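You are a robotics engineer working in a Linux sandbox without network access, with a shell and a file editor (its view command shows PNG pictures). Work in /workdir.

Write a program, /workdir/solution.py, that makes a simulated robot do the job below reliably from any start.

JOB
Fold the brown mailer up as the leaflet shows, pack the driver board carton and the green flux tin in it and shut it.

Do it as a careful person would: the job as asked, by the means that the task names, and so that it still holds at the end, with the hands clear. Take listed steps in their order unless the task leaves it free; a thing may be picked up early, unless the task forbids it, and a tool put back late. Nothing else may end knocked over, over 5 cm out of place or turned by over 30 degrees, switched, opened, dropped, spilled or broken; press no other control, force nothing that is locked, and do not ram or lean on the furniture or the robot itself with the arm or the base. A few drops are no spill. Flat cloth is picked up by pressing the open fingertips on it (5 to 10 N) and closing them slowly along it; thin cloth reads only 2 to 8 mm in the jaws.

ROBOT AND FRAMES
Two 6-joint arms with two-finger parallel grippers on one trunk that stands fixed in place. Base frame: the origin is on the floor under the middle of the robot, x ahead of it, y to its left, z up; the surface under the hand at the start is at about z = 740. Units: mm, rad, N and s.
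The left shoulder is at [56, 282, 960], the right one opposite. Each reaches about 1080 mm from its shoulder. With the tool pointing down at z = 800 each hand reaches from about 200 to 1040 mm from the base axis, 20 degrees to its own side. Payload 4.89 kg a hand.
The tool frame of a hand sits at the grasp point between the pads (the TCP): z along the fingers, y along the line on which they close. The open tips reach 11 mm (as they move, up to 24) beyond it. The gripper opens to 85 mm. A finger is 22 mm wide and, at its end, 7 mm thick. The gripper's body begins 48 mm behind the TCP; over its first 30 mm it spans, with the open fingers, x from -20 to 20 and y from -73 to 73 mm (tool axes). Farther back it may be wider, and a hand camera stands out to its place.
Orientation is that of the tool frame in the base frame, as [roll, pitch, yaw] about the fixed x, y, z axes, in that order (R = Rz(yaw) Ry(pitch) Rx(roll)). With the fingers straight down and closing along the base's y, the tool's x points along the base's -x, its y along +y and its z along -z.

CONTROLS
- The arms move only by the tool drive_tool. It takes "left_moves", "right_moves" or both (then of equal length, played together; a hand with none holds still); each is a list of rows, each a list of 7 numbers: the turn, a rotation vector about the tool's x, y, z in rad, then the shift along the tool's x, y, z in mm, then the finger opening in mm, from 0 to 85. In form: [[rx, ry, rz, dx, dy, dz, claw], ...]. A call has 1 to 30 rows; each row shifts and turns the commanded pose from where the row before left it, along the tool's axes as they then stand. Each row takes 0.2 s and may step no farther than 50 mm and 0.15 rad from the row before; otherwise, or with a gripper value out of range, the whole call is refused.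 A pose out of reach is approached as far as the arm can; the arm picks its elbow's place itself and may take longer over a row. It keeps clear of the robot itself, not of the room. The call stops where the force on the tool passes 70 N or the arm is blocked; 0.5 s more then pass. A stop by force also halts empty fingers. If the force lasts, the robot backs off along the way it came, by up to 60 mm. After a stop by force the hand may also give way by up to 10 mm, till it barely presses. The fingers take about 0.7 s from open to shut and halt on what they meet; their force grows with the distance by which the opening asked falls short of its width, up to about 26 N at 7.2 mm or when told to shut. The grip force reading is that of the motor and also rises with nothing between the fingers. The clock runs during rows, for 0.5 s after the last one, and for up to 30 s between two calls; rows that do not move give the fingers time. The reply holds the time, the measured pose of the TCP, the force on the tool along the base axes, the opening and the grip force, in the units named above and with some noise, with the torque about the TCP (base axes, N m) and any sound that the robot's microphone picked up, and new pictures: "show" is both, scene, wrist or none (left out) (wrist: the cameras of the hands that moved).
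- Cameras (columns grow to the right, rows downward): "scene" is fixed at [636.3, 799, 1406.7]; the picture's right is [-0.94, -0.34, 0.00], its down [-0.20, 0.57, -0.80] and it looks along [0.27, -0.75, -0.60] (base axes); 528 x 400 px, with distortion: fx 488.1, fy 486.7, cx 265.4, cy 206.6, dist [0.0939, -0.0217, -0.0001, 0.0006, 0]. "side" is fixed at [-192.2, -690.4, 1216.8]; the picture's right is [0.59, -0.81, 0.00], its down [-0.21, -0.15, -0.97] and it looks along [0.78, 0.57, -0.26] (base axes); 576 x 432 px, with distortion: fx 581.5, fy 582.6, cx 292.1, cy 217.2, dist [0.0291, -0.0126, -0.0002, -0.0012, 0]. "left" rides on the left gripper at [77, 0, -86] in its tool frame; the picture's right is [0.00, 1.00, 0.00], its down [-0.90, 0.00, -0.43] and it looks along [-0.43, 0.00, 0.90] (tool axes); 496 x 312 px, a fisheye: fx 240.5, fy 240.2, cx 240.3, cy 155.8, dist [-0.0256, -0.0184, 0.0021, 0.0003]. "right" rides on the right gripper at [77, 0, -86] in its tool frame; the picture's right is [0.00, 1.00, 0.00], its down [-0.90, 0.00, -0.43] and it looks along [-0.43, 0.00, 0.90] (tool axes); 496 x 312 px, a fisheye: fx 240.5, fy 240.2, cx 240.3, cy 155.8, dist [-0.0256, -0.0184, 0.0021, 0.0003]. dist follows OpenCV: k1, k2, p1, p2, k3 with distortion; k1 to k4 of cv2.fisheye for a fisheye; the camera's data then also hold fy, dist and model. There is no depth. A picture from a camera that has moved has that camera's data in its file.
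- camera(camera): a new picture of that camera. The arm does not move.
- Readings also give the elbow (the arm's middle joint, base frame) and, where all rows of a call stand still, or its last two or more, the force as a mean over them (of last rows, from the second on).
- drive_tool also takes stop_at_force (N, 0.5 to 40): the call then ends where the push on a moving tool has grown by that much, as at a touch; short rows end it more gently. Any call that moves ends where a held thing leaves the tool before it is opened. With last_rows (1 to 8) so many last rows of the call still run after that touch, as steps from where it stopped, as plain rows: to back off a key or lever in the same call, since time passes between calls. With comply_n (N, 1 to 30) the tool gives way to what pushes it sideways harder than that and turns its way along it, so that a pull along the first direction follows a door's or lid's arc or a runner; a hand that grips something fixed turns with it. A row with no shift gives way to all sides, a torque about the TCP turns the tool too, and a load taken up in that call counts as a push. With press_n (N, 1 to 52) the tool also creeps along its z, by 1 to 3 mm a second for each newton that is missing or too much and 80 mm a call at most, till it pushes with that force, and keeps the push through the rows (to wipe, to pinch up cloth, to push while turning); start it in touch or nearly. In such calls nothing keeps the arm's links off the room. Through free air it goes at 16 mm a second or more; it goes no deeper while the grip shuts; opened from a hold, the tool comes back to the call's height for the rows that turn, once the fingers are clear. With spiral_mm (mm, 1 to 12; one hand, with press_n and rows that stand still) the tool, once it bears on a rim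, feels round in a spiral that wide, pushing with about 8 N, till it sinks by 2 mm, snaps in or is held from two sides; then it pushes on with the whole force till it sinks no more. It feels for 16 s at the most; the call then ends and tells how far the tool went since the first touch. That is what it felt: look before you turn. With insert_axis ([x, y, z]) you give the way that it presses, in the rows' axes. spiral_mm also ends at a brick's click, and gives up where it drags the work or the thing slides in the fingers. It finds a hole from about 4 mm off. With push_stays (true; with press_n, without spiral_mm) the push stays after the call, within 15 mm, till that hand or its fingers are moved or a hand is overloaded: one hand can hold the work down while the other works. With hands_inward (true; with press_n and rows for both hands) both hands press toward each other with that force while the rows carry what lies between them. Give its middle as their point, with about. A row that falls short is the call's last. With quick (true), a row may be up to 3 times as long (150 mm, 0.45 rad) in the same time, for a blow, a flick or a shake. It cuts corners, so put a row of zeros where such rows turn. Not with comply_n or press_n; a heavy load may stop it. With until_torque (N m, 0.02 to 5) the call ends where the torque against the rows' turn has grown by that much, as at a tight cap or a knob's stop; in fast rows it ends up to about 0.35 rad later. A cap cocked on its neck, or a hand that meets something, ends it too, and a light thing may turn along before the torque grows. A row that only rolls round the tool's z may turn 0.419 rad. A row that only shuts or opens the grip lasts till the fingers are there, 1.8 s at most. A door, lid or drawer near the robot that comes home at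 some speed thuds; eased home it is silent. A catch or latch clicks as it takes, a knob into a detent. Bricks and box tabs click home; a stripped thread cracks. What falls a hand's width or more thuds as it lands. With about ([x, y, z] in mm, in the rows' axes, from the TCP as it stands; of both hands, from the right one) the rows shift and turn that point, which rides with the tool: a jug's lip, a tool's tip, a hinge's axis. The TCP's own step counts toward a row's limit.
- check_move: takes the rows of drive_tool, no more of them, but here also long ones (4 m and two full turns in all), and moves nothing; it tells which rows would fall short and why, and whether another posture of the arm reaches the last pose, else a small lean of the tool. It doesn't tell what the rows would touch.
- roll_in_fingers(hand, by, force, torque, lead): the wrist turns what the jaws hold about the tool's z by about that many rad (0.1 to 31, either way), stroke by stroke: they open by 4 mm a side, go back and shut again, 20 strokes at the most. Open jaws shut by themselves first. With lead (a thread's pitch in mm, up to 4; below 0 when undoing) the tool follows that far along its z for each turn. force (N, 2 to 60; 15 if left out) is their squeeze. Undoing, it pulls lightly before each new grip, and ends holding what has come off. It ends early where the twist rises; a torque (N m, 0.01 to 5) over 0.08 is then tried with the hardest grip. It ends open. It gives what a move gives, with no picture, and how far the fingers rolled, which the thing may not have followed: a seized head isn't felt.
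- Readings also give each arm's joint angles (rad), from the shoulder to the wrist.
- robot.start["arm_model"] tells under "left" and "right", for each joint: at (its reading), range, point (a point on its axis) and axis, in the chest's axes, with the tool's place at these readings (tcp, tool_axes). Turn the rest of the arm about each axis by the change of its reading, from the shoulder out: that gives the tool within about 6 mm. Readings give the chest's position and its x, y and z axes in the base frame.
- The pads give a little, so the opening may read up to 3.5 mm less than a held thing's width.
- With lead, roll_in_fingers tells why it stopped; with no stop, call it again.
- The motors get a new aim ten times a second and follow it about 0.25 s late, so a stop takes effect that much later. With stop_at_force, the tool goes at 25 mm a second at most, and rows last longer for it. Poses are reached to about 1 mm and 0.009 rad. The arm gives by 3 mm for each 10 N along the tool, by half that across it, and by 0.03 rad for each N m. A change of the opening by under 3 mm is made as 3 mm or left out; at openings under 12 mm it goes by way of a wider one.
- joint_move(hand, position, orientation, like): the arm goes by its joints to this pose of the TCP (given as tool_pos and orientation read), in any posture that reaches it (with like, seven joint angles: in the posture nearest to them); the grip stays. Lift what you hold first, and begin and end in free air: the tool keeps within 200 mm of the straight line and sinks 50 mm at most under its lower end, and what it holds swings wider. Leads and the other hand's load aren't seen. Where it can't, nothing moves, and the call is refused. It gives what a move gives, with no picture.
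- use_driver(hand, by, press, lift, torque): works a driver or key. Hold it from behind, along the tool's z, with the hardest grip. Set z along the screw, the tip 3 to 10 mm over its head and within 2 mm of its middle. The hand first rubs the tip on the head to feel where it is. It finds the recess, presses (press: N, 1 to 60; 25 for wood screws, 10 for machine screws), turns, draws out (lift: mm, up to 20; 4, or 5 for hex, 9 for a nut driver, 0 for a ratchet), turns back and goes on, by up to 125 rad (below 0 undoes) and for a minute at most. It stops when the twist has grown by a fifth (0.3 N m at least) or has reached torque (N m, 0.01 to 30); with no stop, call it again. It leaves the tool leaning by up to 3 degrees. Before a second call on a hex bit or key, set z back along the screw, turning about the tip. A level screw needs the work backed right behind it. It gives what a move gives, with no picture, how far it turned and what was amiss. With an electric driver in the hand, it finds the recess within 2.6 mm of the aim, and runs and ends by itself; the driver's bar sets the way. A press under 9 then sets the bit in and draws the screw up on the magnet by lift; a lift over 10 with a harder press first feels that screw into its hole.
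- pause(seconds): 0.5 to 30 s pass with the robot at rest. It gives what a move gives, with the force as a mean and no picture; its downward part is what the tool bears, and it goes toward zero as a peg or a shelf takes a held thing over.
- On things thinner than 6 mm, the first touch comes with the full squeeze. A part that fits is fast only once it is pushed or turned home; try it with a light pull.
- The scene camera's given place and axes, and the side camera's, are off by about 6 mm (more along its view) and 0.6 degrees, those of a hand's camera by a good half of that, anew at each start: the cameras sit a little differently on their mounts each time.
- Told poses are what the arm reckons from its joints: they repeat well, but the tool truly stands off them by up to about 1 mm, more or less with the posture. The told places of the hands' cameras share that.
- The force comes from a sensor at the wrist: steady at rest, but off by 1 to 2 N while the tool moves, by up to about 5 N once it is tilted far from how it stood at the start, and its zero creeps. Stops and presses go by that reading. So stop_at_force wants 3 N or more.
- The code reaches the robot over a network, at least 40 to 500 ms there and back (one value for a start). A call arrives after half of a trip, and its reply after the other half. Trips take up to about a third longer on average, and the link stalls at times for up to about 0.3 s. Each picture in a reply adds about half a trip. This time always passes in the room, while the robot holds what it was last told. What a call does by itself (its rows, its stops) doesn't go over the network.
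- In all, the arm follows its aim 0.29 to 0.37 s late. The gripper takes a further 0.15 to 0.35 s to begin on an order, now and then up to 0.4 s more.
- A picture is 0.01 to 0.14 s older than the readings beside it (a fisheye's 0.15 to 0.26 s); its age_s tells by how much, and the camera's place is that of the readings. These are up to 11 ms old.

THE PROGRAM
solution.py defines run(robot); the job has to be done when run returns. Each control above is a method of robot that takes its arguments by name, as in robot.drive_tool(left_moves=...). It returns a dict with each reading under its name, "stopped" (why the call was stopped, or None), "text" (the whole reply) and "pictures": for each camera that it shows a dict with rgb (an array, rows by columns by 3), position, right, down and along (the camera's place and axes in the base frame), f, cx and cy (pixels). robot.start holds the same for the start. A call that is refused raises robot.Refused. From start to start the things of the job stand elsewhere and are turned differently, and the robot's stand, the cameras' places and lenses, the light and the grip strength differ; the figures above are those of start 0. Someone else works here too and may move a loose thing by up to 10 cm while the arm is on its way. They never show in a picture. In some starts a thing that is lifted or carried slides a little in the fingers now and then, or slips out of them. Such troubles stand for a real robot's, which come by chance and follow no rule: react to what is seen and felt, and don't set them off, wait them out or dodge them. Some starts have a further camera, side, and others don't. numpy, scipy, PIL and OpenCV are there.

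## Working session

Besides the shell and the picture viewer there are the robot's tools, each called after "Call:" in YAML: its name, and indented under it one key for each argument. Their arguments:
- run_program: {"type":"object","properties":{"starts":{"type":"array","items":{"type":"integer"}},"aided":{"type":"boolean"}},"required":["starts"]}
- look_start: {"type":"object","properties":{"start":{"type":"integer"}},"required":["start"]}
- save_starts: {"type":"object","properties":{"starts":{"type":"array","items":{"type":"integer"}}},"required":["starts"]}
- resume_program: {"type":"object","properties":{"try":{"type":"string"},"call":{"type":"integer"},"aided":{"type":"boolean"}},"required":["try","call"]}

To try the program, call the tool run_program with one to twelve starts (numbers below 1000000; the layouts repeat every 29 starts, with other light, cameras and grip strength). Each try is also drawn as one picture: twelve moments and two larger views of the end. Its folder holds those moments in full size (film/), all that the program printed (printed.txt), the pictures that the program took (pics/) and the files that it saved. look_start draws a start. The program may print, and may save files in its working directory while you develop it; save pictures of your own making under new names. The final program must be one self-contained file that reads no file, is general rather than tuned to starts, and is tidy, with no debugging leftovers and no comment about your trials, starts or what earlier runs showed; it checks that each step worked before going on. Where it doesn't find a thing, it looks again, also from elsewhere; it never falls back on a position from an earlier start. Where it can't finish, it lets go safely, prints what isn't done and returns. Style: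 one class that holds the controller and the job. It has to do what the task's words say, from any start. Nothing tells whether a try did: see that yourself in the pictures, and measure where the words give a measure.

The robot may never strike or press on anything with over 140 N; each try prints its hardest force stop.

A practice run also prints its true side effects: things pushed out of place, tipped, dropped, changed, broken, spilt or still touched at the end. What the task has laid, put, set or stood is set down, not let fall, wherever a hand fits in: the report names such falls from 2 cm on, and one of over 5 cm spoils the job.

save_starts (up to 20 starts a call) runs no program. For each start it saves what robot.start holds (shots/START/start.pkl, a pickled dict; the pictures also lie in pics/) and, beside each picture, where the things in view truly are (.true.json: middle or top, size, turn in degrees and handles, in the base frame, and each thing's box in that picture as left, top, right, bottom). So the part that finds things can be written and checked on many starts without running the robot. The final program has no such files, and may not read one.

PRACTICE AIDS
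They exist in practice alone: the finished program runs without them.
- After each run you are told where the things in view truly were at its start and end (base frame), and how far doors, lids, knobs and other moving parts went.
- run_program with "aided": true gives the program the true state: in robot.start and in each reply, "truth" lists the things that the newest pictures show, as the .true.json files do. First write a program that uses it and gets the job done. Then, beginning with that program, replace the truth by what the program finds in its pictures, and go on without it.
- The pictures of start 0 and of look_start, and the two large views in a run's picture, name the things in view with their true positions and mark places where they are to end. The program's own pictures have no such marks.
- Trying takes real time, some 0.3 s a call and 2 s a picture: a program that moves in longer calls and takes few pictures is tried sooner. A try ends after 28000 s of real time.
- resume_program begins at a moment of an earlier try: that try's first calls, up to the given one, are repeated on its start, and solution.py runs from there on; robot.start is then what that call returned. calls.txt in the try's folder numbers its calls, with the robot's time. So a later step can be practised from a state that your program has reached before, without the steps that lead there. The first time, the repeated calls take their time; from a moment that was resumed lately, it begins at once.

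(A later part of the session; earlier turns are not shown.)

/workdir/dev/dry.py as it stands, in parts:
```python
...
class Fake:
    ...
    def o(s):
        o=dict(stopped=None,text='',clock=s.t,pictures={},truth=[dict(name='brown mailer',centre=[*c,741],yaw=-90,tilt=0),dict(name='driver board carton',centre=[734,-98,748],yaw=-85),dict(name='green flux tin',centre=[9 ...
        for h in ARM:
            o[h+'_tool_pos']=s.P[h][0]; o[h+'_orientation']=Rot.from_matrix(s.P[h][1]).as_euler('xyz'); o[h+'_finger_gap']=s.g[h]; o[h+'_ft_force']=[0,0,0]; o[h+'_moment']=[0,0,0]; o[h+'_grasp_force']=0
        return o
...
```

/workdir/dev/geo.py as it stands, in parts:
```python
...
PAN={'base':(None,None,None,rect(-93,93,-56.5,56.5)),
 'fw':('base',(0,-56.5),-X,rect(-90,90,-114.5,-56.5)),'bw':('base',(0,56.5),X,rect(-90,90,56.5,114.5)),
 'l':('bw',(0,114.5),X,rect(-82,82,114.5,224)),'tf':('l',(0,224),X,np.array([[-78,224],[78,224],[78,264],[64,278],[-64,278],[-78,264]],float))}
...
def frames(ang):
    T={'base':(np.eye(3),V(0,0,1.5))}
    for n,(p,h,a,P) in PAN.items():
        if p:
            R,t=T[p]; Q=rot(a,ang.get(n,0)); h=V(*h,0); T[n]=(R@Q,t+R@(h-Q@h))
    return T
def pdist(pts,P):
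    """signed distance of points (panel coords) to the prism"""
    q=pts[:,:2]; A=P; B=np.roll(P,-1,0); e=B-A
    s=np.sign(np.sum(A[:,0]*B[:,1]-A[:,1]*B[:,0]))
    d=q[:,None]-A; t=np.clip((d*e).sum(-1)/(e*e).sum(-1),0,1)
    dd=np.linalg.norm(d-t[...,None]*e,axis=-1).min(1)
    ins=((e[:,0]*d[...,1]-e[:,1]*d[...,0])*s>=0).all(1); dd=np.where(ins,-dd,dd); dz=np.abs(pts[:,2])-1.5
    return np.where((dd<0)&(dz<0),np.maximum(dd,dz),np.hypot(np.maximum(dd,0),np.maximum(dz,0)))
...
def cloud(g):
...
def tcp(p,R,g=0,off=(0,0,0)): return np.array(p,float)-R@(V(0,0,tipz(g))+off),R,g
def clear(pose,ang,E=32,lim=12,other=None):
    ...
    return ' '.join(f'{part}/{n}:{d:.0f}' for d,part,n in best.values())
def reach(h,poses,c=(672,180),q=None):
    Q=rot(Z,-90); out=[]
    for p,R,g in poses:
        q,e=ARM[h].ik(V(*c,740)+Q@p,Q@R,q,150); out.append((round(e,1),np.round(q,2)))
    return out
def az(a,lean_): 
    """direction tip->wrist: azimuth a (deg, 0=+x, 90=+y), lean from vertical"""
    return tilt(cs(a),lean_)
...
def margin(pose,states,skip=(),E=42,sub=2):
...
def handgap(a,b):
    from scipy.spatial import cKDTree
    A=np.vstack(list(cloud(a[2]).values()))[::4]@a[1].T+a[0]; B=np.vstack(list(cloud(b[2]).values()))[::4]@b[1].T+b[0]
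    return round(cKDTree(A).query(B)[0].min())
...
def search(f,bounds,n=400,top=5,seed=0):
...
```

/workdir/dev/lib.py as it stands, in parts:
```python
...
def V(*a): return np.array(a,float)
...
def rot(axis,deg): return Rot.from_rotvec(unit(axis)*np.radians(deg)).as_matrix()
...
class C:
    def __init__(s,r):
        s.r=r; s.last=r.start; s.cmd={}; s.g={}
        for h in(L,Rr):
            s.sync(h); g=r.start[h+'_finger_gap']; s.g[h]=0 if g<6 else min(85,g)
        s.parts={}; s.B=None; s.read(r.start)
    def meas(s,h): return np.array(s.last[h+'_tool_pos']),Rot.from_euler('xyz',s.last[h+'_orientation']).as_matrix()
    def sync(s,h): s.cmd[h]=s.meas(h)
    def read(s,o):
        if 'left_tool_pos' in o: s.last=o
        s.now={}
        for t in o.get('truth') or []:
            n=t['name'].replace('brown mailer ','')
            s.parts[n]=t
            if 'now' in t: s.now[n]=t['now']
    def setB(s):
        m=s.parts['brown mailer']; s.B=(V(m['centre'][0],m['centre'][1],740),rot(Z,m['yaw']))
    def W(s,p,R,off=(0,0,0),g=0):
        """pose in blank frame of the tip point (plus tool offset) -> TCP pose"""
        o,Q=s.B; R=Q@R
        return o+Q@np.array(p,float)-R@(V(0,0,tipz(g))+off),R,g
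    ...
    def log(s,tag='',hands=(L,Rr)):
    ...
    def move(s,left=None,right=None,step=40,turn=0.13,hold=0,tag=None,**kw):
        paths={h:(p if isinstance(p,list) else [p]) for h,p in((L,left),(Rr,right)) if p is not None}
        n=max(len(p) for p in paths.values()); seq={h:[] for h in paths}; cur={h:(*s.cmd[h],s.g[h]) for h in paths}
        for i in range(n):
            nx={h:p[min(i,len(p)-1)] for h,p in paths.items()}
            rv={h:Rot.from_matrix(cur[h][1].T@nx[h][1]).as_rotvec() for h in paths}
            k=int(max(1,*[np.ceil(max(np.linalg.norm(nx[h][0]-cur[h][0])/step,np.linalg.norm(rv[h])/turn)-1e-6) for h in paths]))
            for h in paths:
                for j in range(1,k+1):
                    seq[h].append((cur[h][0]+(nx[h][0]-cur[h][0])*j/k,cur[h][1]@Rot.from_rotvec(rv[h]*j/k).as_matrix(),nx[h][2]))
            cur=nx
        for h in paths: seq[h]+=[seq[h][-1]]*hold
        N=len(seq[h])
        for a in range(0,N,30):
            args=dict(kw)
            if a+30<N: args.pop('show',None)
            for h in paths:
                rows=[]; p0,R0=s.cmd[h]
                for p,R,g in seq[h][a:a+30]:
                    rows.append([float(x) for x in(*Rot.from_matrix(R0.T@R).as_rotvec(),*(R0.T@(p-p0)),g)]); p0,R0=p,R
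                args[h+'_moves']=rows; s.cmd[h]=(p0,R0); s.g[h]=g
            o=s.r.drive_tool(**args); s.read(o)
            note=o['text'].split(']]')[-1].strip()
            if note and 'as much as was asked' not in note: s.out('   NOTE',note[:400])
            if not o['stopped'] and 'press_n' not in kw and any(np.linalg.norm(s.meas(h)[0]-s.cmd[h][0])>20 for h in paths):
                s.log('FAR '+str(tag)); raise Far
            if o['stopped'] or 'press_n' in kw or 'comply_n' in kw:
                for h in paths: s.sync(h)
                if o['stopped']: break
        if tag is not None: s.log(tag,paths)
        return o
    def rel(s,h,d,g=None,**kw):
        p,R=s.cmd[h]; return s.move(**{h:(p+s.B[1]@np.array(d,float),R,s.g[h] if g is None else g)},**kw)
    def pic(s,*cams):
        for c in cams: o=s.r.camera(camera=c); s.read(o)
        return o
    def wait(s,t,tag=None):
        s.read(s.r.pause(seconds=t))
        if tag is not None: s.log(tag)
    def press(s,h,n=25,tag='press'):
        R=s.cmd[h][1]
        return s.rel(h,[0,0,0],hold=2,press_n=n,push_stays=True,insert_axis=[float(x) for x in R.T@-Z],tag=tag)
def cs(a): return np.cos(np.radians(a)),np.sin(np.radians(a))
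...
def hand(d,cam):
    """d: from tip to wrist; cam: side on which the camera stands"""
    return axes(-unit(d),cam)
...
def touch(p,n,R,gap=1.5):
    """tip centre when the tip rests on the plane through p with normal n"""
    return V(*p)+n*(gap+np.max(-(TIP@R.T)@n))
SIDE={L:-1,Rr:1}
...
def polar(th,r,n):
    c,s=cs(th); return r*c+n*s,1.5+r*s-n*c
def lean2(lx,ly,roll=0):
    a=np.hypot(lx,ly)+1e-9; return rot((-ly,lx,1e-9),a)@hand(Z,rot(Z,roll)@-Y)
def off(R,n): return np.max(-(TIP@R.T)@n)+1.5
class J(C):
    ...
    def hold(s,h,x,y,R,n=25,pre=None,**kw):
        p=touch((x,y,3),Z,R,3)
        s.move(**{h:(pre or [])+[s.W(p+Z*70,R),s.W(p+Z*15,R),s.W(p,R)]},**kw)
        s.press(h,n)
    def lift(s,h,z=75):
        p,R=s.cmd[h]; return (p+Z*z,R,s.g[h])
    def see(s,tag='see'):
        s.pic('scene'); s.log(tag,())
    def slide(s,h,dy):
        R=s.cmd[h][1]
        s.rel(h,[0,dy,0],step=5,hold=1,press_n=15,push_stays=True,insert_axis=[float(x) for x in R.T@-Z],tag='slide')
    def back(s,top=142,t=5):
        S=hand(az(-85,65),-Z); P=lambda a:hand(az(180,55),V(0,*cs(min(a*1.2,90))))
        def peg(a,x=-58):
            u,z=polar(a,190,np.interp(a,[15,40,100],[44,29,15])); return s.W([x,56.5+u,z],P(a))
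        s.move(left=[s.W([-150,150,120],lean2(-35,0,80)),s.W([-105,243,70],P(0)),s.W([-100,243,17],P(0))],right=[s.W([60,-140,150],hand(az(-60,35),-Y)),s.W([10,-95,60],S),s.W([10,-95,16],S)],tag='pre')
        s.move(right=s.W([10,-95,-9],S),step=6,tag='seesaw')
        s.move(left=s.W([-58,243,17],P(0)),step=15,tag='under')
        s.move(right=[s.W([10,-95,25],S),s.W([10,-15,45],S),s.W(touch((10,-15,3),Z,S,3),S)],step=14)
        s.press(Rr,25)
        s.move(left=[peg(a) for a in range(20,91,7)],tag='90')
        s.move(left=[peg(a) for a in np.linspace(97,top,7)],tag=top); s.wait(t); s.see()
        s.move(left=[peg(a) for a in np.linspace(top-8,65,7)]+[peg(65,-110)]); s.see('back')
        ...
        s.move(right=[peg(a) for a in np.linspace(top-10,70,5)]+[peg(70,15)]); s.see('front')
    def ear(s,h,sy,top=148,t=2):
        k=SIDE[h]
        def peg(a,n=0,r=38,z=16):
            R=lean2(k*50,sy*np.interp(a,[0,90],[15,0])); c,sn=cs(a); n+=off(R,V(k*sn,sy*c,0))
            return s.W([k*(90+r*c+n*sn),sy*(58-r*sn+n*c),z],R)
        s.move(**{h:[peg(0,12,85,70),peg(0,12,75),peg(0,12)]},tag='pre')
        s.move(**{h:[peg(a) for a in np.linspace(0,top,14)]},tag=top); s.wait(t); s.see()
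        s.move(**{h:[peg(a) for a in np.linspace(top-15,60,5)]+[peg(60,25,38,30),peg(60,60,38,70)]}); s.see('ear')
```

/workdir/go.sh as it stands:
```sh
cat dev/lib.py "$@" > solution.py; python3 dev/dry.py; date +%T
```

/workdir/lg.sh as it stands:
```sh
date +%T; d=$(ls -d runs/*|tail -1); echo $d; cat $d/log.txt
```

```bash
cd /workdir; python3 - <<'E'
s=open('dev/lib.py').read()
s=s.replace("s.parts={}; s.B=None;","s.loose={L:True,Rr:True}; s.parts={}; s.B=None;")
s=s.replace("""            if not o['stopped'] and 'press_n' not in kw and any(np.linalg.norm(s.meas(h)[0]-s.cmd[h][0])>20 for h in paths):""","""            for h in paths:
                if s.loose[h] and np.linalg.norm(s.meas(h)[0]-s.cmd[h][0])<20: s.sync(h)
                s.loose[h]='press_n' in kw
            if not o['stopped'] and 'press_n' not in kw and any(np.linalg.norm(s.meas(h)[0]-s.cmd[h][0])>20 for h in paths):""")
s+='''    def side(s,h):
        k=SIDE[h]
        def up(a,n=0,y=-42):
            R=lean2(k*np.interp(a,[0,60,90],[10,22,30]),np.interp(a,[40,60,90],[-62,-55,-35])); c,sn=cs(a)
            u,z=polar(a,43,off(R,V(k*sn,0,-c))+n+np.interp(a,[0,60],[9,0])); return s.W([k*(93+u),y,z],R)
        def over(a,n=0,y=-8):
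            R=lean2(k*np.interp(a,[0,90,180],[25,10,-8]),-12); c,sn=cs(a); n+=off(R,V(k*c,0,sn)); r=np.interp(a,[0,90],[47,42])
            return s.W([k*(np.interp(a,[0,90,180],[93,89,86.1])-r*sn+n*c),y,59.7+r*c+n*sn],R)
        p,R,g=up(0,5,-100)
        s.move(**{h:[(p+Z*90,R,g),(p,R,g)]},tag='pre')
        s.move(**{h:[up(0,5)]+[up(a) for a in np.linspace(0,60,8)]},step=20); s.see('60')
        s.move(**{h:[up(a) for a in np.linspace(66,90,5)]},tag='90'); s.see()
        s.move(**{h:[over(a) for a in np.linspace(0,90,10)]},step=15,tag='r90'); s.see()
        s.move(**{h:[over(a) for a in np.linspace(100,140,5)]},tag='r140'); s.see()
        s.move(**{h:[over(a) for a in np.linspace(148,180,5)]},tag='r180'); s.see()
        s.move(**{h:over(180,-4)},step=2,tag='click'); s.see()
        s.move(**{h:[over(180,15)]},step=5,tag='off'); s.see()
'''
open('dev/lib.py','w').write(s)
E
cat > dev/e3.py <<'E'
def run(robot):
    s=J(robot); s.pic('scene'); s.setB()
    s.slide(L,-17); s.move(left=s.lift(L,25),right=s.lift(Rr,25)); s.see(); s.setB()
    s.hold(L,-42,0,lean2(-20,-8,-90))
    s.side(Rr); s.pic('right','left','side')
E
./go.sh dev/e3.py
```

```text
dry ok 12 calls 25 s
11:29:16
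```

Call:
resume_program:
  try: "015_start3"
  call: 50
  aided: true

```text
start 3: the program crashed; ended at 138 s after 16 calls; force stops 0; side effects: mailer is still touched; mailer right inner is still touched; picture: runs/016_start3/film.png
truly, at the start (base frame, mm): brown mailer middle [785.0, 204.0, 741.0], turned -89.0 degrees; driver board carton middle [734.0, -98.0, 748.0], turned -85.0 degrees; brown mailer inside top [789.0, 204.0, 743.0], turned -89.0 degrees; green flux tin middle [921.0, -22.0, 748.0], turned -5.0 degrees; duster middle [749.0, -226.0, 757.0], its own corners [[815.0, -136.0, 741.0], [849.0, -231.0, 746.0], [680.0, -238.0, 749.0], [695.0, -149.0, 741.0]], 25% lying open; brown mailer left front ear middle [699.0, 318.0, 741.0], turned to -0.0 degrees (shut 90.0, open 0.0); brown mailer front wall middle [699.0, 204.0, 741.0], turned to 0.0 degrees (shut 90.0, open 0.0); brown mailer left outer wall middle [783.0, 327.0, 741.0], turned to -0.0 degrees (shut 90.0, open 0.0); brown mailer left wall top middle [783.0, 359.0, 741.0], turned to 0.0 degrees (shut 90.0, open 0.0); brown mailer left inner wall middle [783.0, 391.0, 741.0], turned to 0.0 degrees (shut 90.0, open 0.0); brown mailer right inner wall middle [787.0, 18.0, 741.0], turned to 0.0 degrees (shut 90.0, open 0.0); brown mailer right front ear middle [702.0, 89.0, 741.0], turned to -0.0 degrees (shut 90.0, open 0.0); brown mailer right wall top middle [786.0, 50.0, 741.0], turned to 0.0 degrees (shut 90.0, open 0.0); green wax stick middle [940.0, -190.0, 775.0], turned -90.0 degrees; brown mailer left back ear middle [868.0, 320.0, 741.0], turned to 0.0 degrees (shut 90.0, open 0.0); blue polishing block middle [940.0, -260.0, 766.0], turned -90.0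 degrees
truly, at the end (base frame, mm): brown mailer middle [694.0, 186.0, 741.0], turned -66.0 degrees; driver board carton middle [734.0, -98.0, 748.0], turned -85.0 degrees; brown mailer inside top [697.0, 187.0, 743.0], turned -66.0 degrees; green flux tin middle [921.0, -22.0, 748.0], turned -5.0 degrees; brown mailer right front ear middle [690.0, 86.0, 776.0], turned to 91.5 degrees (shut 90.0, open 0.0); brown mailer right inner wall middle [721.0, 123.0, 789.0], turned to 114.8 degrees (shut 90.0, open 0.0); brown mailer front wall middle [632.0, 158.0, 768.0], turned to 67.9 degrees (shut 90.0, open 0.0); brown mailer right wall top middle [731.0, 102.0, 803.0], turned to 11.8 degrees (shut 90.0, open 0.0); brown mailer right outer wall middle [731.0, 101.0, 771.0], turned to 90.7 degrees (shut 90.0, open 0.0); brown mailer left outer wall middle [644.0, 298.0, 742.0], turned to 0.2 degrees (shut 90.0, open 0.0); brown mailer left front ear middle [586.0, 263.0, 767.0], turned to 0.0 degrees (shut 90.0, open 0.0); brown mailer back wall middle [756.0, 214.0, 768.0], turned to 65.5 degrees (shut 90.0, open 0.0); brown mailer left back ear middle [709.0, 318.0, 767.0], turned to -0.3 degrees (shut 90.0, open 0.0); brown mailer right back ear middle [771.0, 123.0, 777.0], turned to 91.4 degrees (shut 90.0, open 0.0); brown mailer left wall top middle [630.0, 327.0, 742.0], turned to -0.1 degrees (shut 90.0, open 0.0); brown mailer left inner wall middle [617.0, 356.0, 742.0], turned to -0.0 degrees (shut 90.0, open 0.0)
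truly, parts that move: brown mailer left front ear turns from 90 (shut) to 0 (open) degrees: -0 at the start, -0 to -0 on the way, 0 at the end; brown mailer front wall turns from 90 (shut) to 0 (open) degrees: 0 at the start, -2.4 to 132.2 on the way, 67.9 at the end; brown mailer left outer wall turns from 90 (shut) to 0 (open) degrees: -0 at the start, -0 to 0.2 on the way, 0.2 at the end; brown mailer left wall top turns from 90 (shut) to 0 (open) degrees: 0 at the start, -0.1 to 0 on the way, -0.1 at the end; brown mailer left inner wall turns from 90 (shut) to 0 (open) degrees: 0 at the start, 0 to 0 on the way, -0 at the end; brown mailer right inner wall turns from 90 (shut) to 0 (open) degrees: 0 at the start, 0 to 115.4 on the way, 114.8 at the end; brown mailer right front ear turns from 90 (shut) to 0 (open) degrees: -0 at the start, -0 to 135 on the way, 91.5 at the end; brown mailer right wall top turns from 90 (shut) to 0 (open) degrees: 0 at the start, 0 to 52.5 on the way, 11.8 at the end
Traceback (most recent call last):
  File "solution.py", line 184, in run
    s.side(Rr); s.pic('right','left','side')
    ~~~~~~^^^^
  File "solution.py", line 177, in side
    s.move(**{h:[over(a) for a in np.linspace(148,180,5)]},tag='r180'); s.see()
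    ~~~~~~^^^^^^^^^^^^^^^^^^^^^^^^^^^^^^^^^^^^^^^^^^^^^^^^^^^^^^^^^^^^
  File "solution.py", line 81, in move
    s.log('FAR '+str(tag)); raise Far
                            ^^^^^^^^^
<run_path>.Far
```

```bash
cd /workdir; ./lg.sh
```

```text
11:35:17
runs/016_start3
[slide] 114s L(-27.9 -8.3 5.3)g0F(-0.9 8.0 16.1) RF(-3 1 -2) |box(2 -11 1)1 bw=64 fw=73 rbe=70
[see] 115s LF(0 2 1) RF(-2 1 -2) |box(3 -13 1)1 bw=64 fw=73 rbe=70
[press] 121s L(-41.7 0.3 6.0)g0F(0.2 -5.5 25.0) RF(-3 1 -2) |box(0 0 1)0 bw=64 fw=73 rbe=70
[pre] 124s LF(0 -6 26) R(136.0 -99.9 -26.9)g0F(-1.1 -2.5 -1.1) |box(0 0 1)0 bw=64 fw=73 rfe=76
[60] 128s LF(1 4 24) RF(0 -3 -3) |box(-0 6 1)4 bw=65 fw=73 rbe=71 rfe=76 row=55
[90] 130s LF(1 5 24) R(105.1 -43.3 44.1)g0F(0.8 -4.0 -3.7) |box(-1 8 1)5 bw=65 fw=72 rbe=88 rfe=88 row=86
[see] 130s LF(1 5 24) RF(1 -4 -4) |box(-1 8 1)5 bw=65 fw=72 rbe=88 rfe=88 row=86
[r90] 134s LF(-0 8 25) R(47.8 -7.9 66.5)g0F(-0.3 -0.6 2.1) |box(-4 22 1)19 bw=65 fw=71 rbe=110 rfe=111 riw=30 row=96 rwt=52
[see] 134s LF(-0 8 25) RF(-0 -1 2) |box(-4 22 1)19 bw=65 fw=71 rbe=110 rfe=111 riw=30 row=96 rwt=52
[r140] 136s LF(0 9 24) R(49.4 -7.1 46.9)g0e(-4 1 13)F(-6.4 -1.3 23.2) |box(-4 22 1)19 bw=65 fw=70 rbe=110 rfe=118 riw=83 row=98 rwt=24
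[see] 136s LF(0 9 24) RF(-6 -1 23) |box(-4 22 1)19 bw=65 fw=70 rbe=109 rfe=117 riw=84 row=98 rwt=23
[FAR r180] 138s L(-40.9 3.6 5.9)g0e(1 3 -0)F(3.1 5.6 24.8) R(64.5 -4.3 40.3)g0e(-8 3 22)F(-12.8 4.2 36.2) |box(-3 22 1)19 bw=66 fw=68 rbe=92 rfe=92 riw=115 row=91 rwt=11
```

```bash
cd /workdir; sed -i '/^def lean2/,/^    a=np.hypot/d; /^def polar/,/^    c,s=cs(th); return/d; /^def az(a/,/^    return tilt/d' dev/geo.py; python3 - <<'E'
s=open('/workdir/dev/geo.py').read()
import re
print(s[s.index('def reach'):][:1500])
E
cat > tmp/t1.py <<'E'
import sys,itertools; sys.path.insert(0,'/workdir/dev')
from geo import *
Rh=hand(az(-85,65),-Z); H=tcp(touch((10,-15,3),Z,Rh,0),Rh)
for th,r,x,lx,ly,A in[(125,190,-58,-45,5,{}),(125,150,-48,-25,12,{}),(125,100,-35,-18,14,{}),(125,46,-20,-15,14,{}),(140,46,-20,-15,8,dict(lbe=-15)),(160,46,-20,-12,0,dict(lbe=-85))]:
    R=lean2(lx,ly,90); c,s=cs(th); u,z=polar(th,r,off(R,V(0,s,-c))); P=tcp((x,56.5+u,z),R)
    print(th,r,clear(P,dict(bw=th,**A),E=42,lim=20,other=H),reach('left',[P],(685,160)))
print('side')
for hl in[(-20,-8,-25,-8,-90),(-30,-8,-25,-8,-90)]:
  Lh=lean2(*hl[2:]); H=tcp(touch((*hl[:2],3),Z,Lh,0),Lh); A0=dict(fw=89,bw=89,lfe=85,lbe=85,rfe=88,rbe=88)
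  print('H',clear(H,dict(A0,row=90,rwt=90),E=20,lim=25))
  for a in(90,120,150,180):
    R=lean2(np.interp(a,[0,90,180],[25,15,-5]),-3); c,sn=cs(a); n=off(R,V(c,0,sn)); r=42
    P=tcp([86.1-r*sn+n*c,-28,59.7+r*c+n*sn],R); print(a,clear(P,dict(A0,row=90,rwt=90,riw=a-90),E=20,lim=15,other=H))
E
python3 tmp/t1.py
```

```text
def reach(h,poses,c=(672,180),q=None):
    Q=rot(Z,-90); out=[]
    for p,R,g in poses:
        q,e=ARM[h].ik(V(*c,740)+Q@p,Q@R,q,150); out.append((round(e,1),np.round(q,2)))
    return out
def gap(pose,ang,name):
    p,R,g=pose; Q,t=frames(ang)[name]; w=np.vstack(list(cloud(g).values()))@R.T+p
    return pdist((w-t)@Q,PAN[name][3]).min()
def margin(pose,states,skip=(),E=42,sub=2):
    p,R,g=pose; C=cloud(g); m=(99,'')
    pads=np.vstack([C['pad+'],C['pad-']])[::sub]@R.T+p; rest=np.vstack([c for k,c in C.items() if k[:3]!='pad'])[::sub]@R.T+p
    for ang in states:
        for n,(Q,t) in frames(ang).items():
            for w,k in((rest,'rest'),(pads,'pad')):
                if k=='pad' and n in skip: continue
                q=(w-t)@Q; q=q[np.abs(q[:,2])<m[0]+2]
                if len(q):
                    d=pdist(q,PAN[n][3]).min()
                    if d<m[0]: m=(round(d,1),k+'/'+n)
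    dy=-E-rest[:,1]; dz=rest[:,2]; d=np.where((dy<0)&(dz<0),np.maximum(dy,dz),np.hypot(np.maximum(dy,0),np.maximum(dz,0))).min()
    return min(m,(round(d,1),'table'))
def ori(a,ln,roll):
    """roll 0: camera toward the robot"""
    R=hand(az(a,ln),-Y if abs(cs(a)[1])*cs(ln)[1]<0.9 else -Z); return R@rot(Z,roll)
def handgap(a,b):
    from scipy.spatial import cKDTree
    A=np.vstack(list(cloud(a[2]).values()))[::4]@a[1].T+a[0]; B=np.vstack(list(cloud(b[2]).values()))[::4]@b[1].T+b[0]
    return round(cKDTree(A).query(B)[0].min())
def place(f,ang,name,R,g=0,n0=45):
    for n in np.arange(n0,
125 190 pad+/tf:0 pad-/l:17 link+/tf:17 [(np.float64(0.0), array([-0.2 ,  0.42,  1.77,  1.89,  0.83,  1.25]))]
125 150 pad+/l:-0 pad+/tf:5 link+/tf:16 pad+/llW:20 [(np.float64(0.0), array([-0.05,  0.53,  1.57,  1.85,  1.15,  1.47]))]
125 100 pad+/l:0 link+/l:18 [(np.float64(0.0), array([0.01, 0.66, 1.44, 1.85, 1.26, 1.55]))]
125 46 pad+/bw:-0 pad+/l:1 link+/l:19 /HAND:50 [(np.float64(0.0), array([0.05, 0.79, 1.33, 1.88, 1.3 , 1.59]))]
140 46 pad+/bw:-0 pad+/l:2 /HAND:37 [(np.float64(0.0), array([0.05, 0.73, 1.48, 2.08, 1.3 , 1.61]))]
160 46 pad+/bw:0 pad+/l:4 pad-/base:18 /HAND:23 [(np.float64(0.0), array([0.08, 0.68, 1.65, 2.34, 1.36, 1.65]))]
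side
H link-/fw:-1 pad-/base:0 pad-/TABLE:3 link+/l:15 link+/llW:16 body/lfe:20
90 pad-/riw:-0 /HAND:37
120 pad-/riw:-0 /HAND:19
150 pad-/riw:-0 link-/rwt:9 link-/riw:9 link-/fw:12 link-/rfe:13 link-/row:14 /HAND:14
180 link-/rwt:-1 pad-/riw:-0 link-/riw:0 link-/row:1 link-/rfe:1 pad-/rfe:5 pad-/rwt:5 link+/fw:7 pad-/row:7 pad+/base:13 pad-/fw:15 /HAND:25
H link-/fw:-1 pad-/base:0 pad-/TABLE:3 body/lfe:11 link+/llW:15 link+/l:16 link+/lbe:16
90 pad-/riw:-0 /HAND:46
120 pad-/riw:-0 /HAND:28
150 pad-/riw:-0 link-/rwt:9 link-/riw:9 link-/fw:12 link-/rfe:13 link-/row:14 /HAND:24
180 link-/rwt:-1 pad-/riw:-0 link-/riw:0 link-/row:1 link-/rfe:1 pad-/rfe:5 pad-/rwt:5 link+/fw:7 pad-/row:7 pad+/base:13 pad-/fw:15 /HAND:33
```

```bash
cd /workdir; cat > tmp/t1.py <<'E'
import sys,itertools; sys.path.insert(0,'/workdir/dev')
from geo import *
A0=dict(fw=90,bw=90,lfe=85,lbe=85,rfe=88,rbe=88); Ps=[]
for a in(90,120,150,180):
    R=lean2(np.interp(a,[0,90,150,180],[25,15,5,-6]),-3,90); c,sn=cs(a); n=off(R,V(c,0,sn)); r=42
    P=tcp([86.1-r*sn+n*c,-28,59.7+r*c+n*sn],R); Ps.append(P); print(a,clear(P,dict(A0,row=90,rwt=90,riw=a-90),E=20,lim=15))
S=[dict(A0,row=90,rwt=90),dict(A0,low=90,lwt=90,liw=90)]
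def f(x,y,lx,ly,ro):
    Lh=lean2(lx,ly,ro); H=tcp(touch((x,y,3),Z,Lh,0),Lh)
    return min(margin(H,S,('base',),sub=5),(min(handgap(H,P) for P in Ps[1:])/2.5,'hand'))
search(f,[(-60,0),(-10,10),(-40,10),(-30,20),(-110,30)],500)
E
python3 tmp/t1.py
```

```text
90 pad+/riw:-0
120 pad+/riw:-0 pad+/fw:13
150 pad+/riw:-0 link+/fw:8 link+/riw:11 link+/rwt:11 pad+/fw:12 link+/rfe:15
180 link+/rwt:-1 pad+/riw:-0 link+/riw:1 link+/fw:1 link+/rfe:2 link+/row:3 pad+/rfe:5 pad-/rwt:6 pad+/row:7 pad+/fw:12 pad+/base:13
   [5.2, 'hand'] [-52. -10.  -3.  -1. -90.]
   [4.6, 'rest/l'] [ -38.   -3.  -10.   -6. -101.]
   [4.6, 'rest/l'] [-46.  -7. -11.  -3. -93.]
   [4.6, 'rest/liw'] [-57. -10.  -3.  -2. -91.]
   [4.4, 'rest/fw'] [-43.  -5. -11.  -5. -96.]
```

```bash
cd /workdir; python3 - <<'E'
s=open('dev/lib.py').read()
i=s.index('    def back(s')
s=s[:i]+'''    def back(s,first=True):
        S=hand(az(-85,65),-Z); P=lambda a:hand(az(180,55),V(0,*cs(min(a*1.2,90))))
        def peg(a,x=-58):
            u,z=polar(a,190,np.interp(a,[15,40,100],[44,29,15])); return s.W([x,56.5+u,z],P(a))
        def on(a,r=44,x=-15,lx=-15,n=0):
            R=lean2(lx,np.interp(a,[90,125,160],[30,14,0]),90); c,sn=cs(a); u,z=polar(a,r,off(R,V(0,sn,-c))+n); return s.W([x,56.5+u,z],R)
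        if first:
            s.move(left=[s.W([-150,150,120],lean2(-35,0,80)),s.W([-105,243,70],P(0)),s.W([-100,243,17],P(0))],right=[s.W([60,-140,150],hand(az(-60,35),-Y)),s.W([10,-95,60],S),s.W([10,-95,16],S)],tag='pre')
            s.move(right=s.W([10,-95,-9],S),step=6,tag='seesaw')
            s.move(left=s.W([-58,243,17],P(0)),step=15,tag='under')
            s.move(right=[s.W([10,-95,25],S),s.W([10,-15,45],S),s.W(touch((10,-15,3),Z,S,3),S)],step=14)
            s.press(Rr,25)
            s.move(left=[peg(a) for a in range(20,91,7)],tag='90')
        s.move(left=[peg(a) for a in np.linspace(97,132,5)]+[on(130,150,-48,-28),on(128,100,-30,-18),on(126)],step=25,tag='slid'); s.see()
        s.move(right=[s.lift(Rr,10),s.W([10,-140,25],S),s.W([25,-140,-20],S)],tag='out')
        s.move(left=[on(a) for a in np.linspace(131,152,5)],tag='152'); s.see()
        s.press(L,30); s.see(); s.wait(4); s.log('held'); s.see()
        s.move(left=[on(150,n=3),on(125),on(100,n=5),on(90,110,n=30)]); s.see('back')
    def front(s):
        def peg(a,n=0):
            R=lean2(np.interp(a,[60,150],[5,15]),np.interp(a,[0,60,150],[-65,-58,-5])); c,sn=cs(a)
            u,z=polar(a,42,off(R,V(0,-sn,-c))+n+np.interp(a,[0,30],[8,0])); return s.W([25,-56.5-u,z],R)
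        H=lean2(-20,-20)
        s.move(right=peg(0,4),left=[s.W([-130,130,230],lean2(-30,10,70)),s.W([-190,40,210],lean2(-30,-10,20)),s.W([-100,-20,170],H)],tag='pre')
        s.hold(L,-25,28,H)
        s.move(right=[peg(a) for a in np.linspace(5,124,14)],tag=124); s.see()
        s.move(left=[s.W([-35,18,70],H),s.W([-110,-10,150],lean2(-35,-10))])
        s.move(right=[peg(a) for a in np.linspace(130,152,5)],tag=152); s.see()
        s.press(Rr,30); s.see(); s.wait(4); s.log('held'); s.see()
        s.move(right=[peg(150,3),peg(125),peg(100,3),peg(85,20)]); s.see('front')
'''+s[s.index('    def ear(s'):s.index('    def side(s')]+'''    def side(s,h):
        k=SIDE[h]
        def up(a,n=0,y=-38,r=106):
            R=lean2(k*np.interp(a,[0,45,95],[58,55,30]),-5,k*np.interp(a,[35,95],[0,90])); c,sn=cs(a)
            u,z=polar(a,r,off(R,V(k*sn,0,-c))+n+np.interp(a,[0,40],[9,0])); return s.W([k*(93+u),y,z],R)
        def over(a,n=0):
            R=lean2(k*np.interp(a,[0,90,150,180],[30,15,0,-12]),-3,k*90); c,sn=cs(a); n+=off(R,V(k*c,0,sn)); r=np.interp(a,[0,90],[48,42])
            return s.W([k*(np.interp(a,[0,90,180],[93,89,86.1])-r*sn+n*c),np.interp(a,[0,120],[-36,-22]),59.7+r*c+n*sn],R)
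        p,R,g=up(0,5,-45,145)
        s.move(**{h:[(p+Z*90,R,g),(p,R,g)]},tag='pre')
        s.move(**{h:[up(0,5)]+[up(a) for a in np.linspace(0,60,8)]},step=20); s.see('60')
        s.move(**{h:[up(a) for a in np.linspace(66,90,5)]},tag='90'); s.see()
        s.move(**{h:[over(a) for a in np.linspace(10,90,9)]},step=15,tag='r90'); s.see()
        s.move(**{h:[over(a) for a in np.linspace(100,140,5)]},tag='r140'); s.see()
        s.move(**{h:[over(a) for a in np.linspace(148,180,5)]},tag='r180'); s.see()
        s.move(**{h:over(180,-4)},step=2,tag='click'); s.see()
        s.move(**{h:[over(180,15)]},step=5,tag='off'); s.see()
'''
open('dev/lib.py','w').write(s)
E
cat > dev/e3.py <<'E'
def run(robot):
    s=J(robot); s.pic('scene'); s.setB(); s.loose[L]=False
    s.back(False)
    if s.now.get('back wall',90)<75: return
    s.setB(); s.front()
    s.setB(); s.hold(L,-30,0,lean2(-45,-4))
    s.move(right=[s.W([60,-120,60],lean2(20,-40)),s.W([170,-110,70],lean2(40,-20))])
    s.ear(Rr,-1); s.ear(Rr,1)
E
./go.sh dev/e3.py
```

```text
dry ok 23 calls 67 s
11:39:34
```

Call:
resume_program:
  try: "015_start3"
  call: 22
  aided: true

```text
start 3: the program crashed; ended at 69 s after 13 calls; force stops 0; side effects: mailer on the floor; picture: runs/017_start3/film.png
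truly, at the start (base frame, mm): brown mailer middle [785.0, 204.0, 741.0], turned -89.0 degrees; driver board carton middle [734.0, -98.0, 748.0], turned -85.0 degrees; brown mailer inside top [789.0, 204.0, 743.0], turned -89.0 degrees; green flux tin middle [921.0, -22.0, 748.0], turned -5.0 degrees; duster middle [749.0, -226.0, 757.0], its own corners [[815.0, -136.0, 741.0], [849.0, -231.0, 746.0], [680.0, -238.0, 749.0], [695.0, -149.0, 741.0]], 25% lying open; brown mailer left front ear middle [699.0, 318.0, 741.0], turned to -0.0 degrees (shut 90.0, open 0.0); brown mailer front wall middle [699.0, 204.0, 741.0], turned to 0.0 degrees (shut 90.0, open 0.0); brown mailer left outer wall middle [783.0, 327.0, 741.0], turned to -0.0 degrees (shut 90.0, open 0.0); brown mailer left wall top middle [783.0, 359.0, 741.0], turned to 0.0 degrees (shut 90.0, open 0.0); brown mailer left inner wall middle [783.0, 391.0, 741.0], turned to 0.0 degrees (shut 90.0, open 0.0); brown mailer right inner wall middle [787.0, 18.0, 741.0], turned to 0.0 degrees (shut 90.0, open 0.0); brown mailer right front ear middle [702.0, 89.0, 741.0], turned to -0.0 degrees (shut 90.0, open 0.0); brown mailer right wall top middle [786.0, 50.0, 741.0], turned to 0.0 degrees (shut 90.0, open 0.0); green wax stick middle [940.0, -190.0, 775.0], turned -90.0 degrees; brown mailer left back ear middle [868.0, 320.0, 741.0], turned to 0.0 degrees (shut 90.0, open 0.0); blue polishing block middle [940.0, -260.0, 766.0], turned -90.0 degrees
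truly, at the end (base frame, mm): brown mailer middle [480.0, 451.0, 55.0], turned 158.0 degrees; driver board carton middle [734.0, -98.0, 748.0], turned -85.0 degrees; brown mailer inside top [481.0, 455.0, 56.0], turned 158.0 degrees; green flux tin middle [921.0, -22.0, 748.0], turned -5.0 degrees
truly, parts that move: brown mailer left front ear turns from 90 (shut) to 0 (open) degrees: -0 at the start, -0 to -0 on the way, 0 at the end; brown mailer front wall turns from 90 (shut) to 0 (open) degrees: 0 at the start, -2.4 to 0.1 on the way, -1.5 at the end; brown mailer left outer wall turns from 90 (shut) to 0 (open) degrees: -0 at the start, -0 to 0.1 on the way, 0.1 at the end; brown mailer left wall top turns from 90 (shut) to 0 (open) degrees: 0 at the start, -0.1 to 0 on the way, -0.1 at the end; brown mailer left inner wall turns from 90 (shut) to 0 (open) degrees: 0 at the start, 0 to 0 on the way, 0 at the end; brown mailer right inner wall turns from 90 (shut) to 0 (open) degrees: 0 at the start, 0 to 0 on the way, 0 at the end; brown mailer right front ear turns from 90 (shut) to 0 (open) degrees: -0 at the start, -0 to -0 on the way, 0 at the end; brown mailer right wall top turns from 90 (shut) to 0 (open) degrees: 0 at the start, 0 to 0 on the way, -0 at the end
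Traceback (most recent call last):
  File "solution.py", line 193, in run
    s.setB(); s.front()
              ~~~~~~~^^
  File "solution.py", line 157, in front
    s.move(right=peg(0,4),left=[s.W([-130,130,230],lean2(-30,10,70)),s.W([-190,40,210],lean2(-30,-10,20)),s.W([-100,-20,170],H)],tag='pre')
    ~~~~~~^^^^^^^^^^^^^^^^^^^^^^^^^^^^^^^^^^^^^^^^^^^^^^^^^^^^^^^^^^^^^^^^^^^^^^^^^^^^^^^^^^^^^^^^^^^^^^^^^^^^^^^^^^^^^^^^^^^^^^^^^^^^^^^^^
  File "solution.py", line 81, in move
    s.log('FAR '+str(tag)); raise Far
                            ^^^^^^^^^
<run_path>.Far
```

```bash
cd /workdir; ./lg.sh
```

```text
11:41:58
runs/017_start3
[slid] 53s L(-16.0 37.3 42.8)g0F(1.4 2.7 2.2) RF(2 -4 24) |box(0 0 1)0 bw=123 fw=-2 l=1 tf=1
[see] 53s LF(1 3 2) RF(2 -4 24) |box(0 0 1)0 bw=123 fw=-2 l=1 tf=1
   NOTE heard: thud
[out] 56s LF(2 1 -1) R(25.7 -141.4 -29.3)g0F(0.2 -2.9 -1.6) heard=thud |box(-204 -206 -672)-119 t148 
[152] 58s L(-15.4 20.7 28.6)g0F(0.9 1.3 0.3) RF(-0 -3 -1) |box(-268 -200 -685)-112 t151 
[see] 58s LF(1 1 0) RF(-0 -3 -1) |box(-268 -200 -685)-112 t151 
[press] 59s L(-15.4 20.5 10.8)g0F(0.6 1.1 0.0) RF(0 -3 -1) |box(-268 -200 -685)-112 t151 
[see] 59s LF(1 1 0) RF(0 -3 -1) |box(-268 -200 -685)-112 t151 
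[held] 64s L(-15.4 20.5 2.6)g0e(0 0 -8)F(0.9 -2.6 16.1) R(25.9 -141.7 -29.0)g0F(0.1 -2.8 -1.1) |box(-268 -200 -685)-112 t151 
[see] 64s LF(1 -3 16) RF(0 -3 -1) |box(-268 -200 -685)-112 t151 
[back] 67s LF(2 2 -1) RF(1 -3 -2) |box(-268 -200 -685)-112 t151 
[FAR pre] 69s L(-267.4 127.1 153.0)g0e(-173 150 -19)F(-2.0 2.1 -1.4) R(-100.6 121.7 -27.2)g0e(-106 236 -3)F(1.9 3.8 -0.6) |box(0 0 -685)0 t151 
```

```bash
cd /workdir; cat > tmp/t1.py <<'E'
import sys,itertools; sys.path.insert(0,'/workdir/dev')
from geo import *
for top in(146,152):
  S=[dict(bw=110,l=8),dict(bw=125,l=8),dict(bw=138,rbe=-5),dict(bw=top,rbe=-40)]
  def f(x,y,a,ln,ro):
    Lh=hand(az(a,ln),-Z)@rot(Z,ro); H=tcp(touch((x,y,3),Z,Lh,0),Lh)
    p,R,g=H; C=cloud(0); w=np.vstack([c for k,c in C.items() if k[:3]!='pad'])[::5]@R.T+p
    low=min(pdist(w-V(0,0,1.5),PAN[n][3]).min() for n in('fw','rfe','row','riw','base'))
    up=min(pdist((np.vstack([w,C['pad+'][::5]@R.T+p])-t)@Q,PAN[n][3]).min() for A in S for n,(Q,t) in frames(A).items() if n in('l','tf','rlW','rbe','bw'))
    dy=-50-w[:,1]; dz=w[:,2]; d=np.where((dy<0)&(dz<0),np.maximum(dy,dz),np.hypot(np.maximum(dy,0),np.maximum(dz,0))).min()
    return (round(min(up,low*2,d),1),round(up),round(low))
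  print(top); search(f,[(0,85),(-28,-15),(-110,-30),(55,80),(-60,60)],600)
E
python3 tmp/t1.py
```

```text
146
   [18.9, 19.0, 10.0] [ 84. -28. -71.  62.  12.]
   [18.2, 18.0, 10.0] [ 85. -27. -73.  62.  12.]
   [17.9, 18.0, 11.0] [ 85. -28. -69.  63.   4.]
   [17.9, 18.0, 11.0] [ 85. -28. -66.  61.  12.]
   [17.8, 20.0, 9.0] [ 85. -28. -72.  64.   8.]
152
   [11.8, 13.0, 6.0] [ 85. -28. -75.  69.   6.]
   [11.6, 12.0, 6.0] [ 85. -28. -73.  70.   5.]
   [11.6, 12.0, 7.0] [ 85. -27. -76.  68.   6.]
   [11.4, 11.0, 6.0] [ 85. -27. -72.  69.   7.]
   [11.2, 11.0, 6.0] [ 81. -27. -71.  72.   1.]
```

```bash
cd /workdir; python3 - <<'E'
s=open('dev/lib.py').read()
s=s.replace("S=hand(az(-85,65),-Z); P=","S=hand(az(-73,66),-Z); P=")
s=s.replace("s.W([60,-140,150],hand(az(-60,35),-Y)),s.W([10,-95,60],S),s.W([10,-95,16],S)","s.W([110,-140,150],hand(az(-60,35),-Y)),s.W([30,-95,60],S),s.W([30,-95,16],S)")
s=s.replace("s.W([10,-95,-9],S)","s.W([30,-95,-7],S)")
s=s.replace("[s.W([10,-95,25],S),s.W([10,-15,45],S),s.W(touch((10,-15,3),Z,S,3),S)]","[s.W([30,-95,25],S),s.W([76,-23,45],S),s.W(touch((76,-23,3),Z,S,3),S)]")
s=s.replace("def on(a,r=44,x=-15,lx=-15,n=0)","def on(a,r=44,x=35,lx=-18,n=0)")
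s=s.replace("[on(130,150,-48,-28),on(128,100,-30,-18),on(126)],step=25,tag='slid'); s.see()","[on(130,150,-30,-28),on(128,100,0,-20),on(126)],step=25,tag='slid')")
s=s.replace("""        s.move(right=[s.lift(Rr,10),s.W([10,-140,25],S),s.W([25,-140,-20],S)],tag='out')
        s.move(left=[on(a) for a in np.linspace(131,152,5)],tag='152'); s.see()
""","""        s.move(left=[on(a) for a in np.linspace(131,152,5)],tag='152'); s.see()
        s.move(right=s.lift(Rr,15),tag='up')
        s.move(right=[s.W([110,-135,35],S),s.W([25,-140,-20],lean2(5,-65))],tag='out')
""")
s=s.replace("H=lean2(-20,-20)","H=lean2(-10,-23)").replace("s.hold(L,-25,28,H)","s.hold(L,-35,31,H)")
s=s.replace("np.linspace(5,124,14)],tag=124)","np.linspace(5,146,17)],tag=146)").replace("np.linspace(130,152,5)],tag=152","np.linspace(149,152,2)],tag=152")
s=s.replace("return s.W([25,-56.5-u,z],R)","return s.W([40,-56.5-u,z],R)").replace("np.interp(a,[60,150],[5,15])","np.interp(a,[60,150],[5,20])").replace("s.W([25,-140,-20],lean2(5,-65))","s.W([40,-140,-20],lean2(5,-65))")
s=s.replace("s.W([-35,18,70],H)","s.W([-42,8,75],H)")
s=s.replace("""        if tag is not None: s.log(tag,paths)
        return o""","""        if tag is not None: s.log(tag,paths)
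        if s.parts['brown mailer']['centre'][2]<700: raise Far
        return o""")
open('dev/lib.py','w').write(s)
E
sed -i 's/s.back(False)/s.back()/; s/; s.loose\[L\]=False//' dev/e3.py
./go.sh dev/e3.py
```

```text
dry ok 29 calls 82 s
11:45:19
```

Call:
resume_program:
  try: "014_start3"
  call: 15
  aided: true

```text
start 3: the program crashed; ended at 67 s after 17 calls; force stops 0; side effects: none; picture: runs/018_start3/film.png
truly, at the start (base frame, mm): brown mailer middle [785.0, 204.0, 741.0], turned -89.0 degrees; driver board carton middle [734.0, -98.0, 748.0], turned -85.0 degrees; brown mailer inside top [789.0, 204.0, 743.0], turned -89.0 degrees; green flux tin middle [921.0, -22.0, 748.0], turned -5.0 degrees; duster middle [749.0, -226.0, 757.0], its own corners [[815.0, -136.0, 741.0], [849.0, -231.0, 746.0], [680.0, -238.0, 749.0], [695.0, -149.0, 741.0]], 25% lying open; brown mailer left front ear middle [699.0, 318.0, 741.0], turned to -0.0 degrees (shut 90.0, open 0.0); brown mailer front wall middle [699.0, 204.0, 741.0], turned to 0.0 degrees (shut 90.0, open 0.0); brown mailer left outer wall middle [783.0, 327.0, 741.0], turned to -0.0 degrees (shut 90.0, open 0.0); brown mailer left wall top middle [783.0, 359.0, 741.0], turned to 0.0 degrees (shut 90.0, open 0.0); brown mailer left inner wall middle [783.0, 391.0, 741.0], turned to 0.0 degrees (shut 90.0, open 0.0); brown mailer right inner wall middle [787.0, 18.0, 741.0], turned to 0.0 degrees (shut 90.0, open 0.0); brown mailer right front ear middle [702.0, 89.0, 741.0], turned to -0.0 degrees (shut 90.0, open 0.0); brown mailer right wall top middle [786.0, 50.0, 741.0], turned to 0.0 degrees (shut 90.0, open 0.0); green wax stick middle [940.0, -190.0,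 775.0], turned -90.0 degrees; brown mailer left back ear middle [868.0, 320.0, 741.0], turned to 0.0 degrees (shut 90.0, open 0.0); blue polishing block middle [940.0, -260.0, 766.0], turned -90.0 degrees
truly, at the end (base frame, mm): brown mailer middle [678.0, 184.0, 741.0], turned -90.0 degrees; driver board carton middle [734.0, -98.0, 748.0], turned -85.0 degrees; brown mailer inside top [682.0, 184.0, 743.0], turned -90.0 degrees; green flux tin middle [921.0, -22.0, 748.0], turned -5.0 degrees; brown mailer lid middle [735.0, 184.0, 854.0], turned to 0.5 degrees (shut 90.0, open 0.0); brown mailer front wall middle [593.0, 184.0, 741.0], turned to -1.4 degrees (shut 90.0, open 0.0); brown mailer right lid wing middle [735.0, 80.0, 855.0], turned to 0.2 degrees (shut 90.0, open 0.0); brown mailer back wall middle [735.0, 184.0, 771.0], turned to 89.5 degrees (shut 90.0, open 0.0); brown mailer right front ear middle [594.0, 69.0, 741.0], turned to 0.0 degrees (shut 90.0, open 0.0); brown mailer tuck flap middle [734.0, 184.0, 935.0], turned to 1.3 degrees (shut 90.0, open 0.0); brown mailer right back ear middle [743.0, 70.0, 769.0], turned to -20.6 degrees (shut 90.0, open 0.0); brown mailer left lid wing middle [735.0, 287.0, 855.0], turned to 0.2 degrees (shut 90.0, open 0.0); brown mailer left back ear middle [743.0, 297.0, 769.0], turned to -20.6 degrees (shut 90.0, open 0.0); brown mailer left front ear middle [594.0, 298.0, 741.0], turned to 0.0 degrees (shut 90.0, open 0.0); brown mailer right outer wall middle [678.0, 61.0, 742.0], turned to 0.1 degrees (shut 90.0, open 0.0); brown mailer right wall top middle [678.0, 29.0, 742.0], turned to -0.0 degrees (shut 90.0, open 0.0)
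truly, parts that move: brown mailer left front ear turns from 90 (shut) to 0 (open) degrees: -0 at the start, -0 to -0 on the way, 0 at the end; brown mailer front wall turns from 90 (shut) to 0 (open) degrees: 0 at the start, -2.4 to 0.1 on the way, -1.4 at the end; brown mailer left outer wall turns from 90 (shut) to 0 (open) degrees: -0 at the start, -0 to 0.2 on the way, 0.2 at the end; brown mailer left wall top turns from 90 (shut) to 0 (open) degrees: 0 at the start, -0.1 to 0 on the way, -0.1 at the end; brown mailer left inner wall turns from 90 (shut) to 0 (open) degrees: 0 at the start, 0 to 0 on the way, 0 at the end; brown mailer right inner wall turns from 90 (shut) to 0 (open) degrees: 0 at the start, 0 to 0 on the way, -0 at the end; brown mailer right front ear turns from 90 (shut) to 0 (open) degrees: -0 at the start, -0 to -0 on the way, 0 at the end; brown mailer right wall top turns from 90 (shut) to 0 (open) degrees: 0 at the start, 0 to 0 on the way, -0 at the end
Traceback (most recent call last):
  File "solution.py", line 193, in run
    s.back()
    ~~~~~~^^
  File "solution.py", line 153, in back
    s.move(left=[on(150,n=3),on(125),on(100,n=5),on(90,110,n=30)]); s.see('back')
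    ~~~~~~^^^^^^^^^^^^^^^^^^^^^^^^^^^^^^^^^^^^^^^^^^^^^^^^^^^^^^^^
  File "solution.py", line 81, in move
    s.log('FAR '+str(tag)); raise Far
                            ^^^^^^^^^
<run_path>.Far
```

```bash
cd /workdir; ./lg.sh
```

```text
11:47:28
runs/018_start3
[pre] 35s L(-100.1 241.6 16.5)g0F(1.8 3.3 0.5) R(30.8 -94.5 16.2)g0F(-0.0 -2.3 -1.8) |box(0 0 2)0 
[seesaw] 37s LF(2 3 1) R(30.4 -95.3 -6.9)g0F(0.7 -2.4 -0.3) |box(1 -5 17)0 t20 bw=-1 fw=-2
[under] 38s L(-57.3 243.5 17.3)g0F(1.7 3.2 0.8) RF(0 -3 -1) |box(1 -6 17)0 t20 bw=-1 fw=-2
[press] 43s LF(1 3 -0) R(76.5 -22.9 12.1)g0F(1.7 -1.2 20.3) |box(1 -2 1)-1 bw=9 fw=-2 l=7
[90] 48s L(-57.9 73.6 192.2)g0F(1.7 4.1 0.2) RF(1 -3 25) |box(2 -1 1)-2 bw=83 fw=-2 l=9 tf=2
[slid] 53s L(35.0 37.8 43.5)g0F(1.7 2.7 2.1) RF(0 -3 25) |box(2 -1 1)-2 bw=120 fw=-2 l=1 tf=1
[152] 55s L(34.7 24.4 33.2)g0e(-0 3 4)F(1.3 9.5 5.0) RF(1 -3 25) |box(2 -2 1)-1 bw=140 fw=-1 lbe=-10 l=1 rbe=-10 tf=1
[see] 55s LF(1 9 5) RF(1 -3 25) |box(2 -2 1)-1 bw=141 fw=-1 lbe=-11 l=1 rbe=-11 tf=1
[up] 56s LF(0 3 6) R(75.7 -22.6 13.3)g0F(0.6 -2.3 -2.3) |box(2 -4 1)-1 bw=142 fw=-1 lbe=-13 l=1 rbe=-13 tf=1
[out] 58s LF(1 3 6) R(41.0 -140.3 -19.4)g0F(0.9 -2.7 -1.4) |box(2 -4 1)-1 bw=141 fw=-1 lbe=-12 l=1 rbe=-12 tf=1
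[press] 60s L(35.2 24.1 26.9)g0F(1.4 4.1 20.0) RF(1 -3 -1) |box(2 -4 1)-1 bw=145 fw=-1 lbe=-16 l=1 rbe=-16 tf=1
[see] 60s LF(1 4 20) RF(1 -3 -1) |box(2 -4 1)-1 bw=145 fw=-1 lbe=-17 l=1 rbe=-17 tf=1
[held] 64s L(34.9 24.3 20.4)g0e(-0 0 -6)F(1.1 1.5 27.6) R(40.4 -140.1 -19.7)g0F(0.4 -3.0 -1.2) |box(1 -4 1)-1 bw=153 fw=-1 lbe=-43 l=1 rbe=-43 tf=1
[see] 64s LF(1 1 28) RF(0 -3 -1) |box(1 -4 1)-1 bw=153 fw=-1 lbe=-44 l=1 rbe=-44 tf=1
[FAR None] 67s L(35.2 95.4 90.0)g0e(0 -2 -22)F(2.6 2.1 -0.9) R(40.1 -139.6 -19.9)g0F(0.8 -2.9 -1.5) |box(1 -5 1)-1 bw=90 fw=-1 lbe=-21 rbe=-21 tf=1
```

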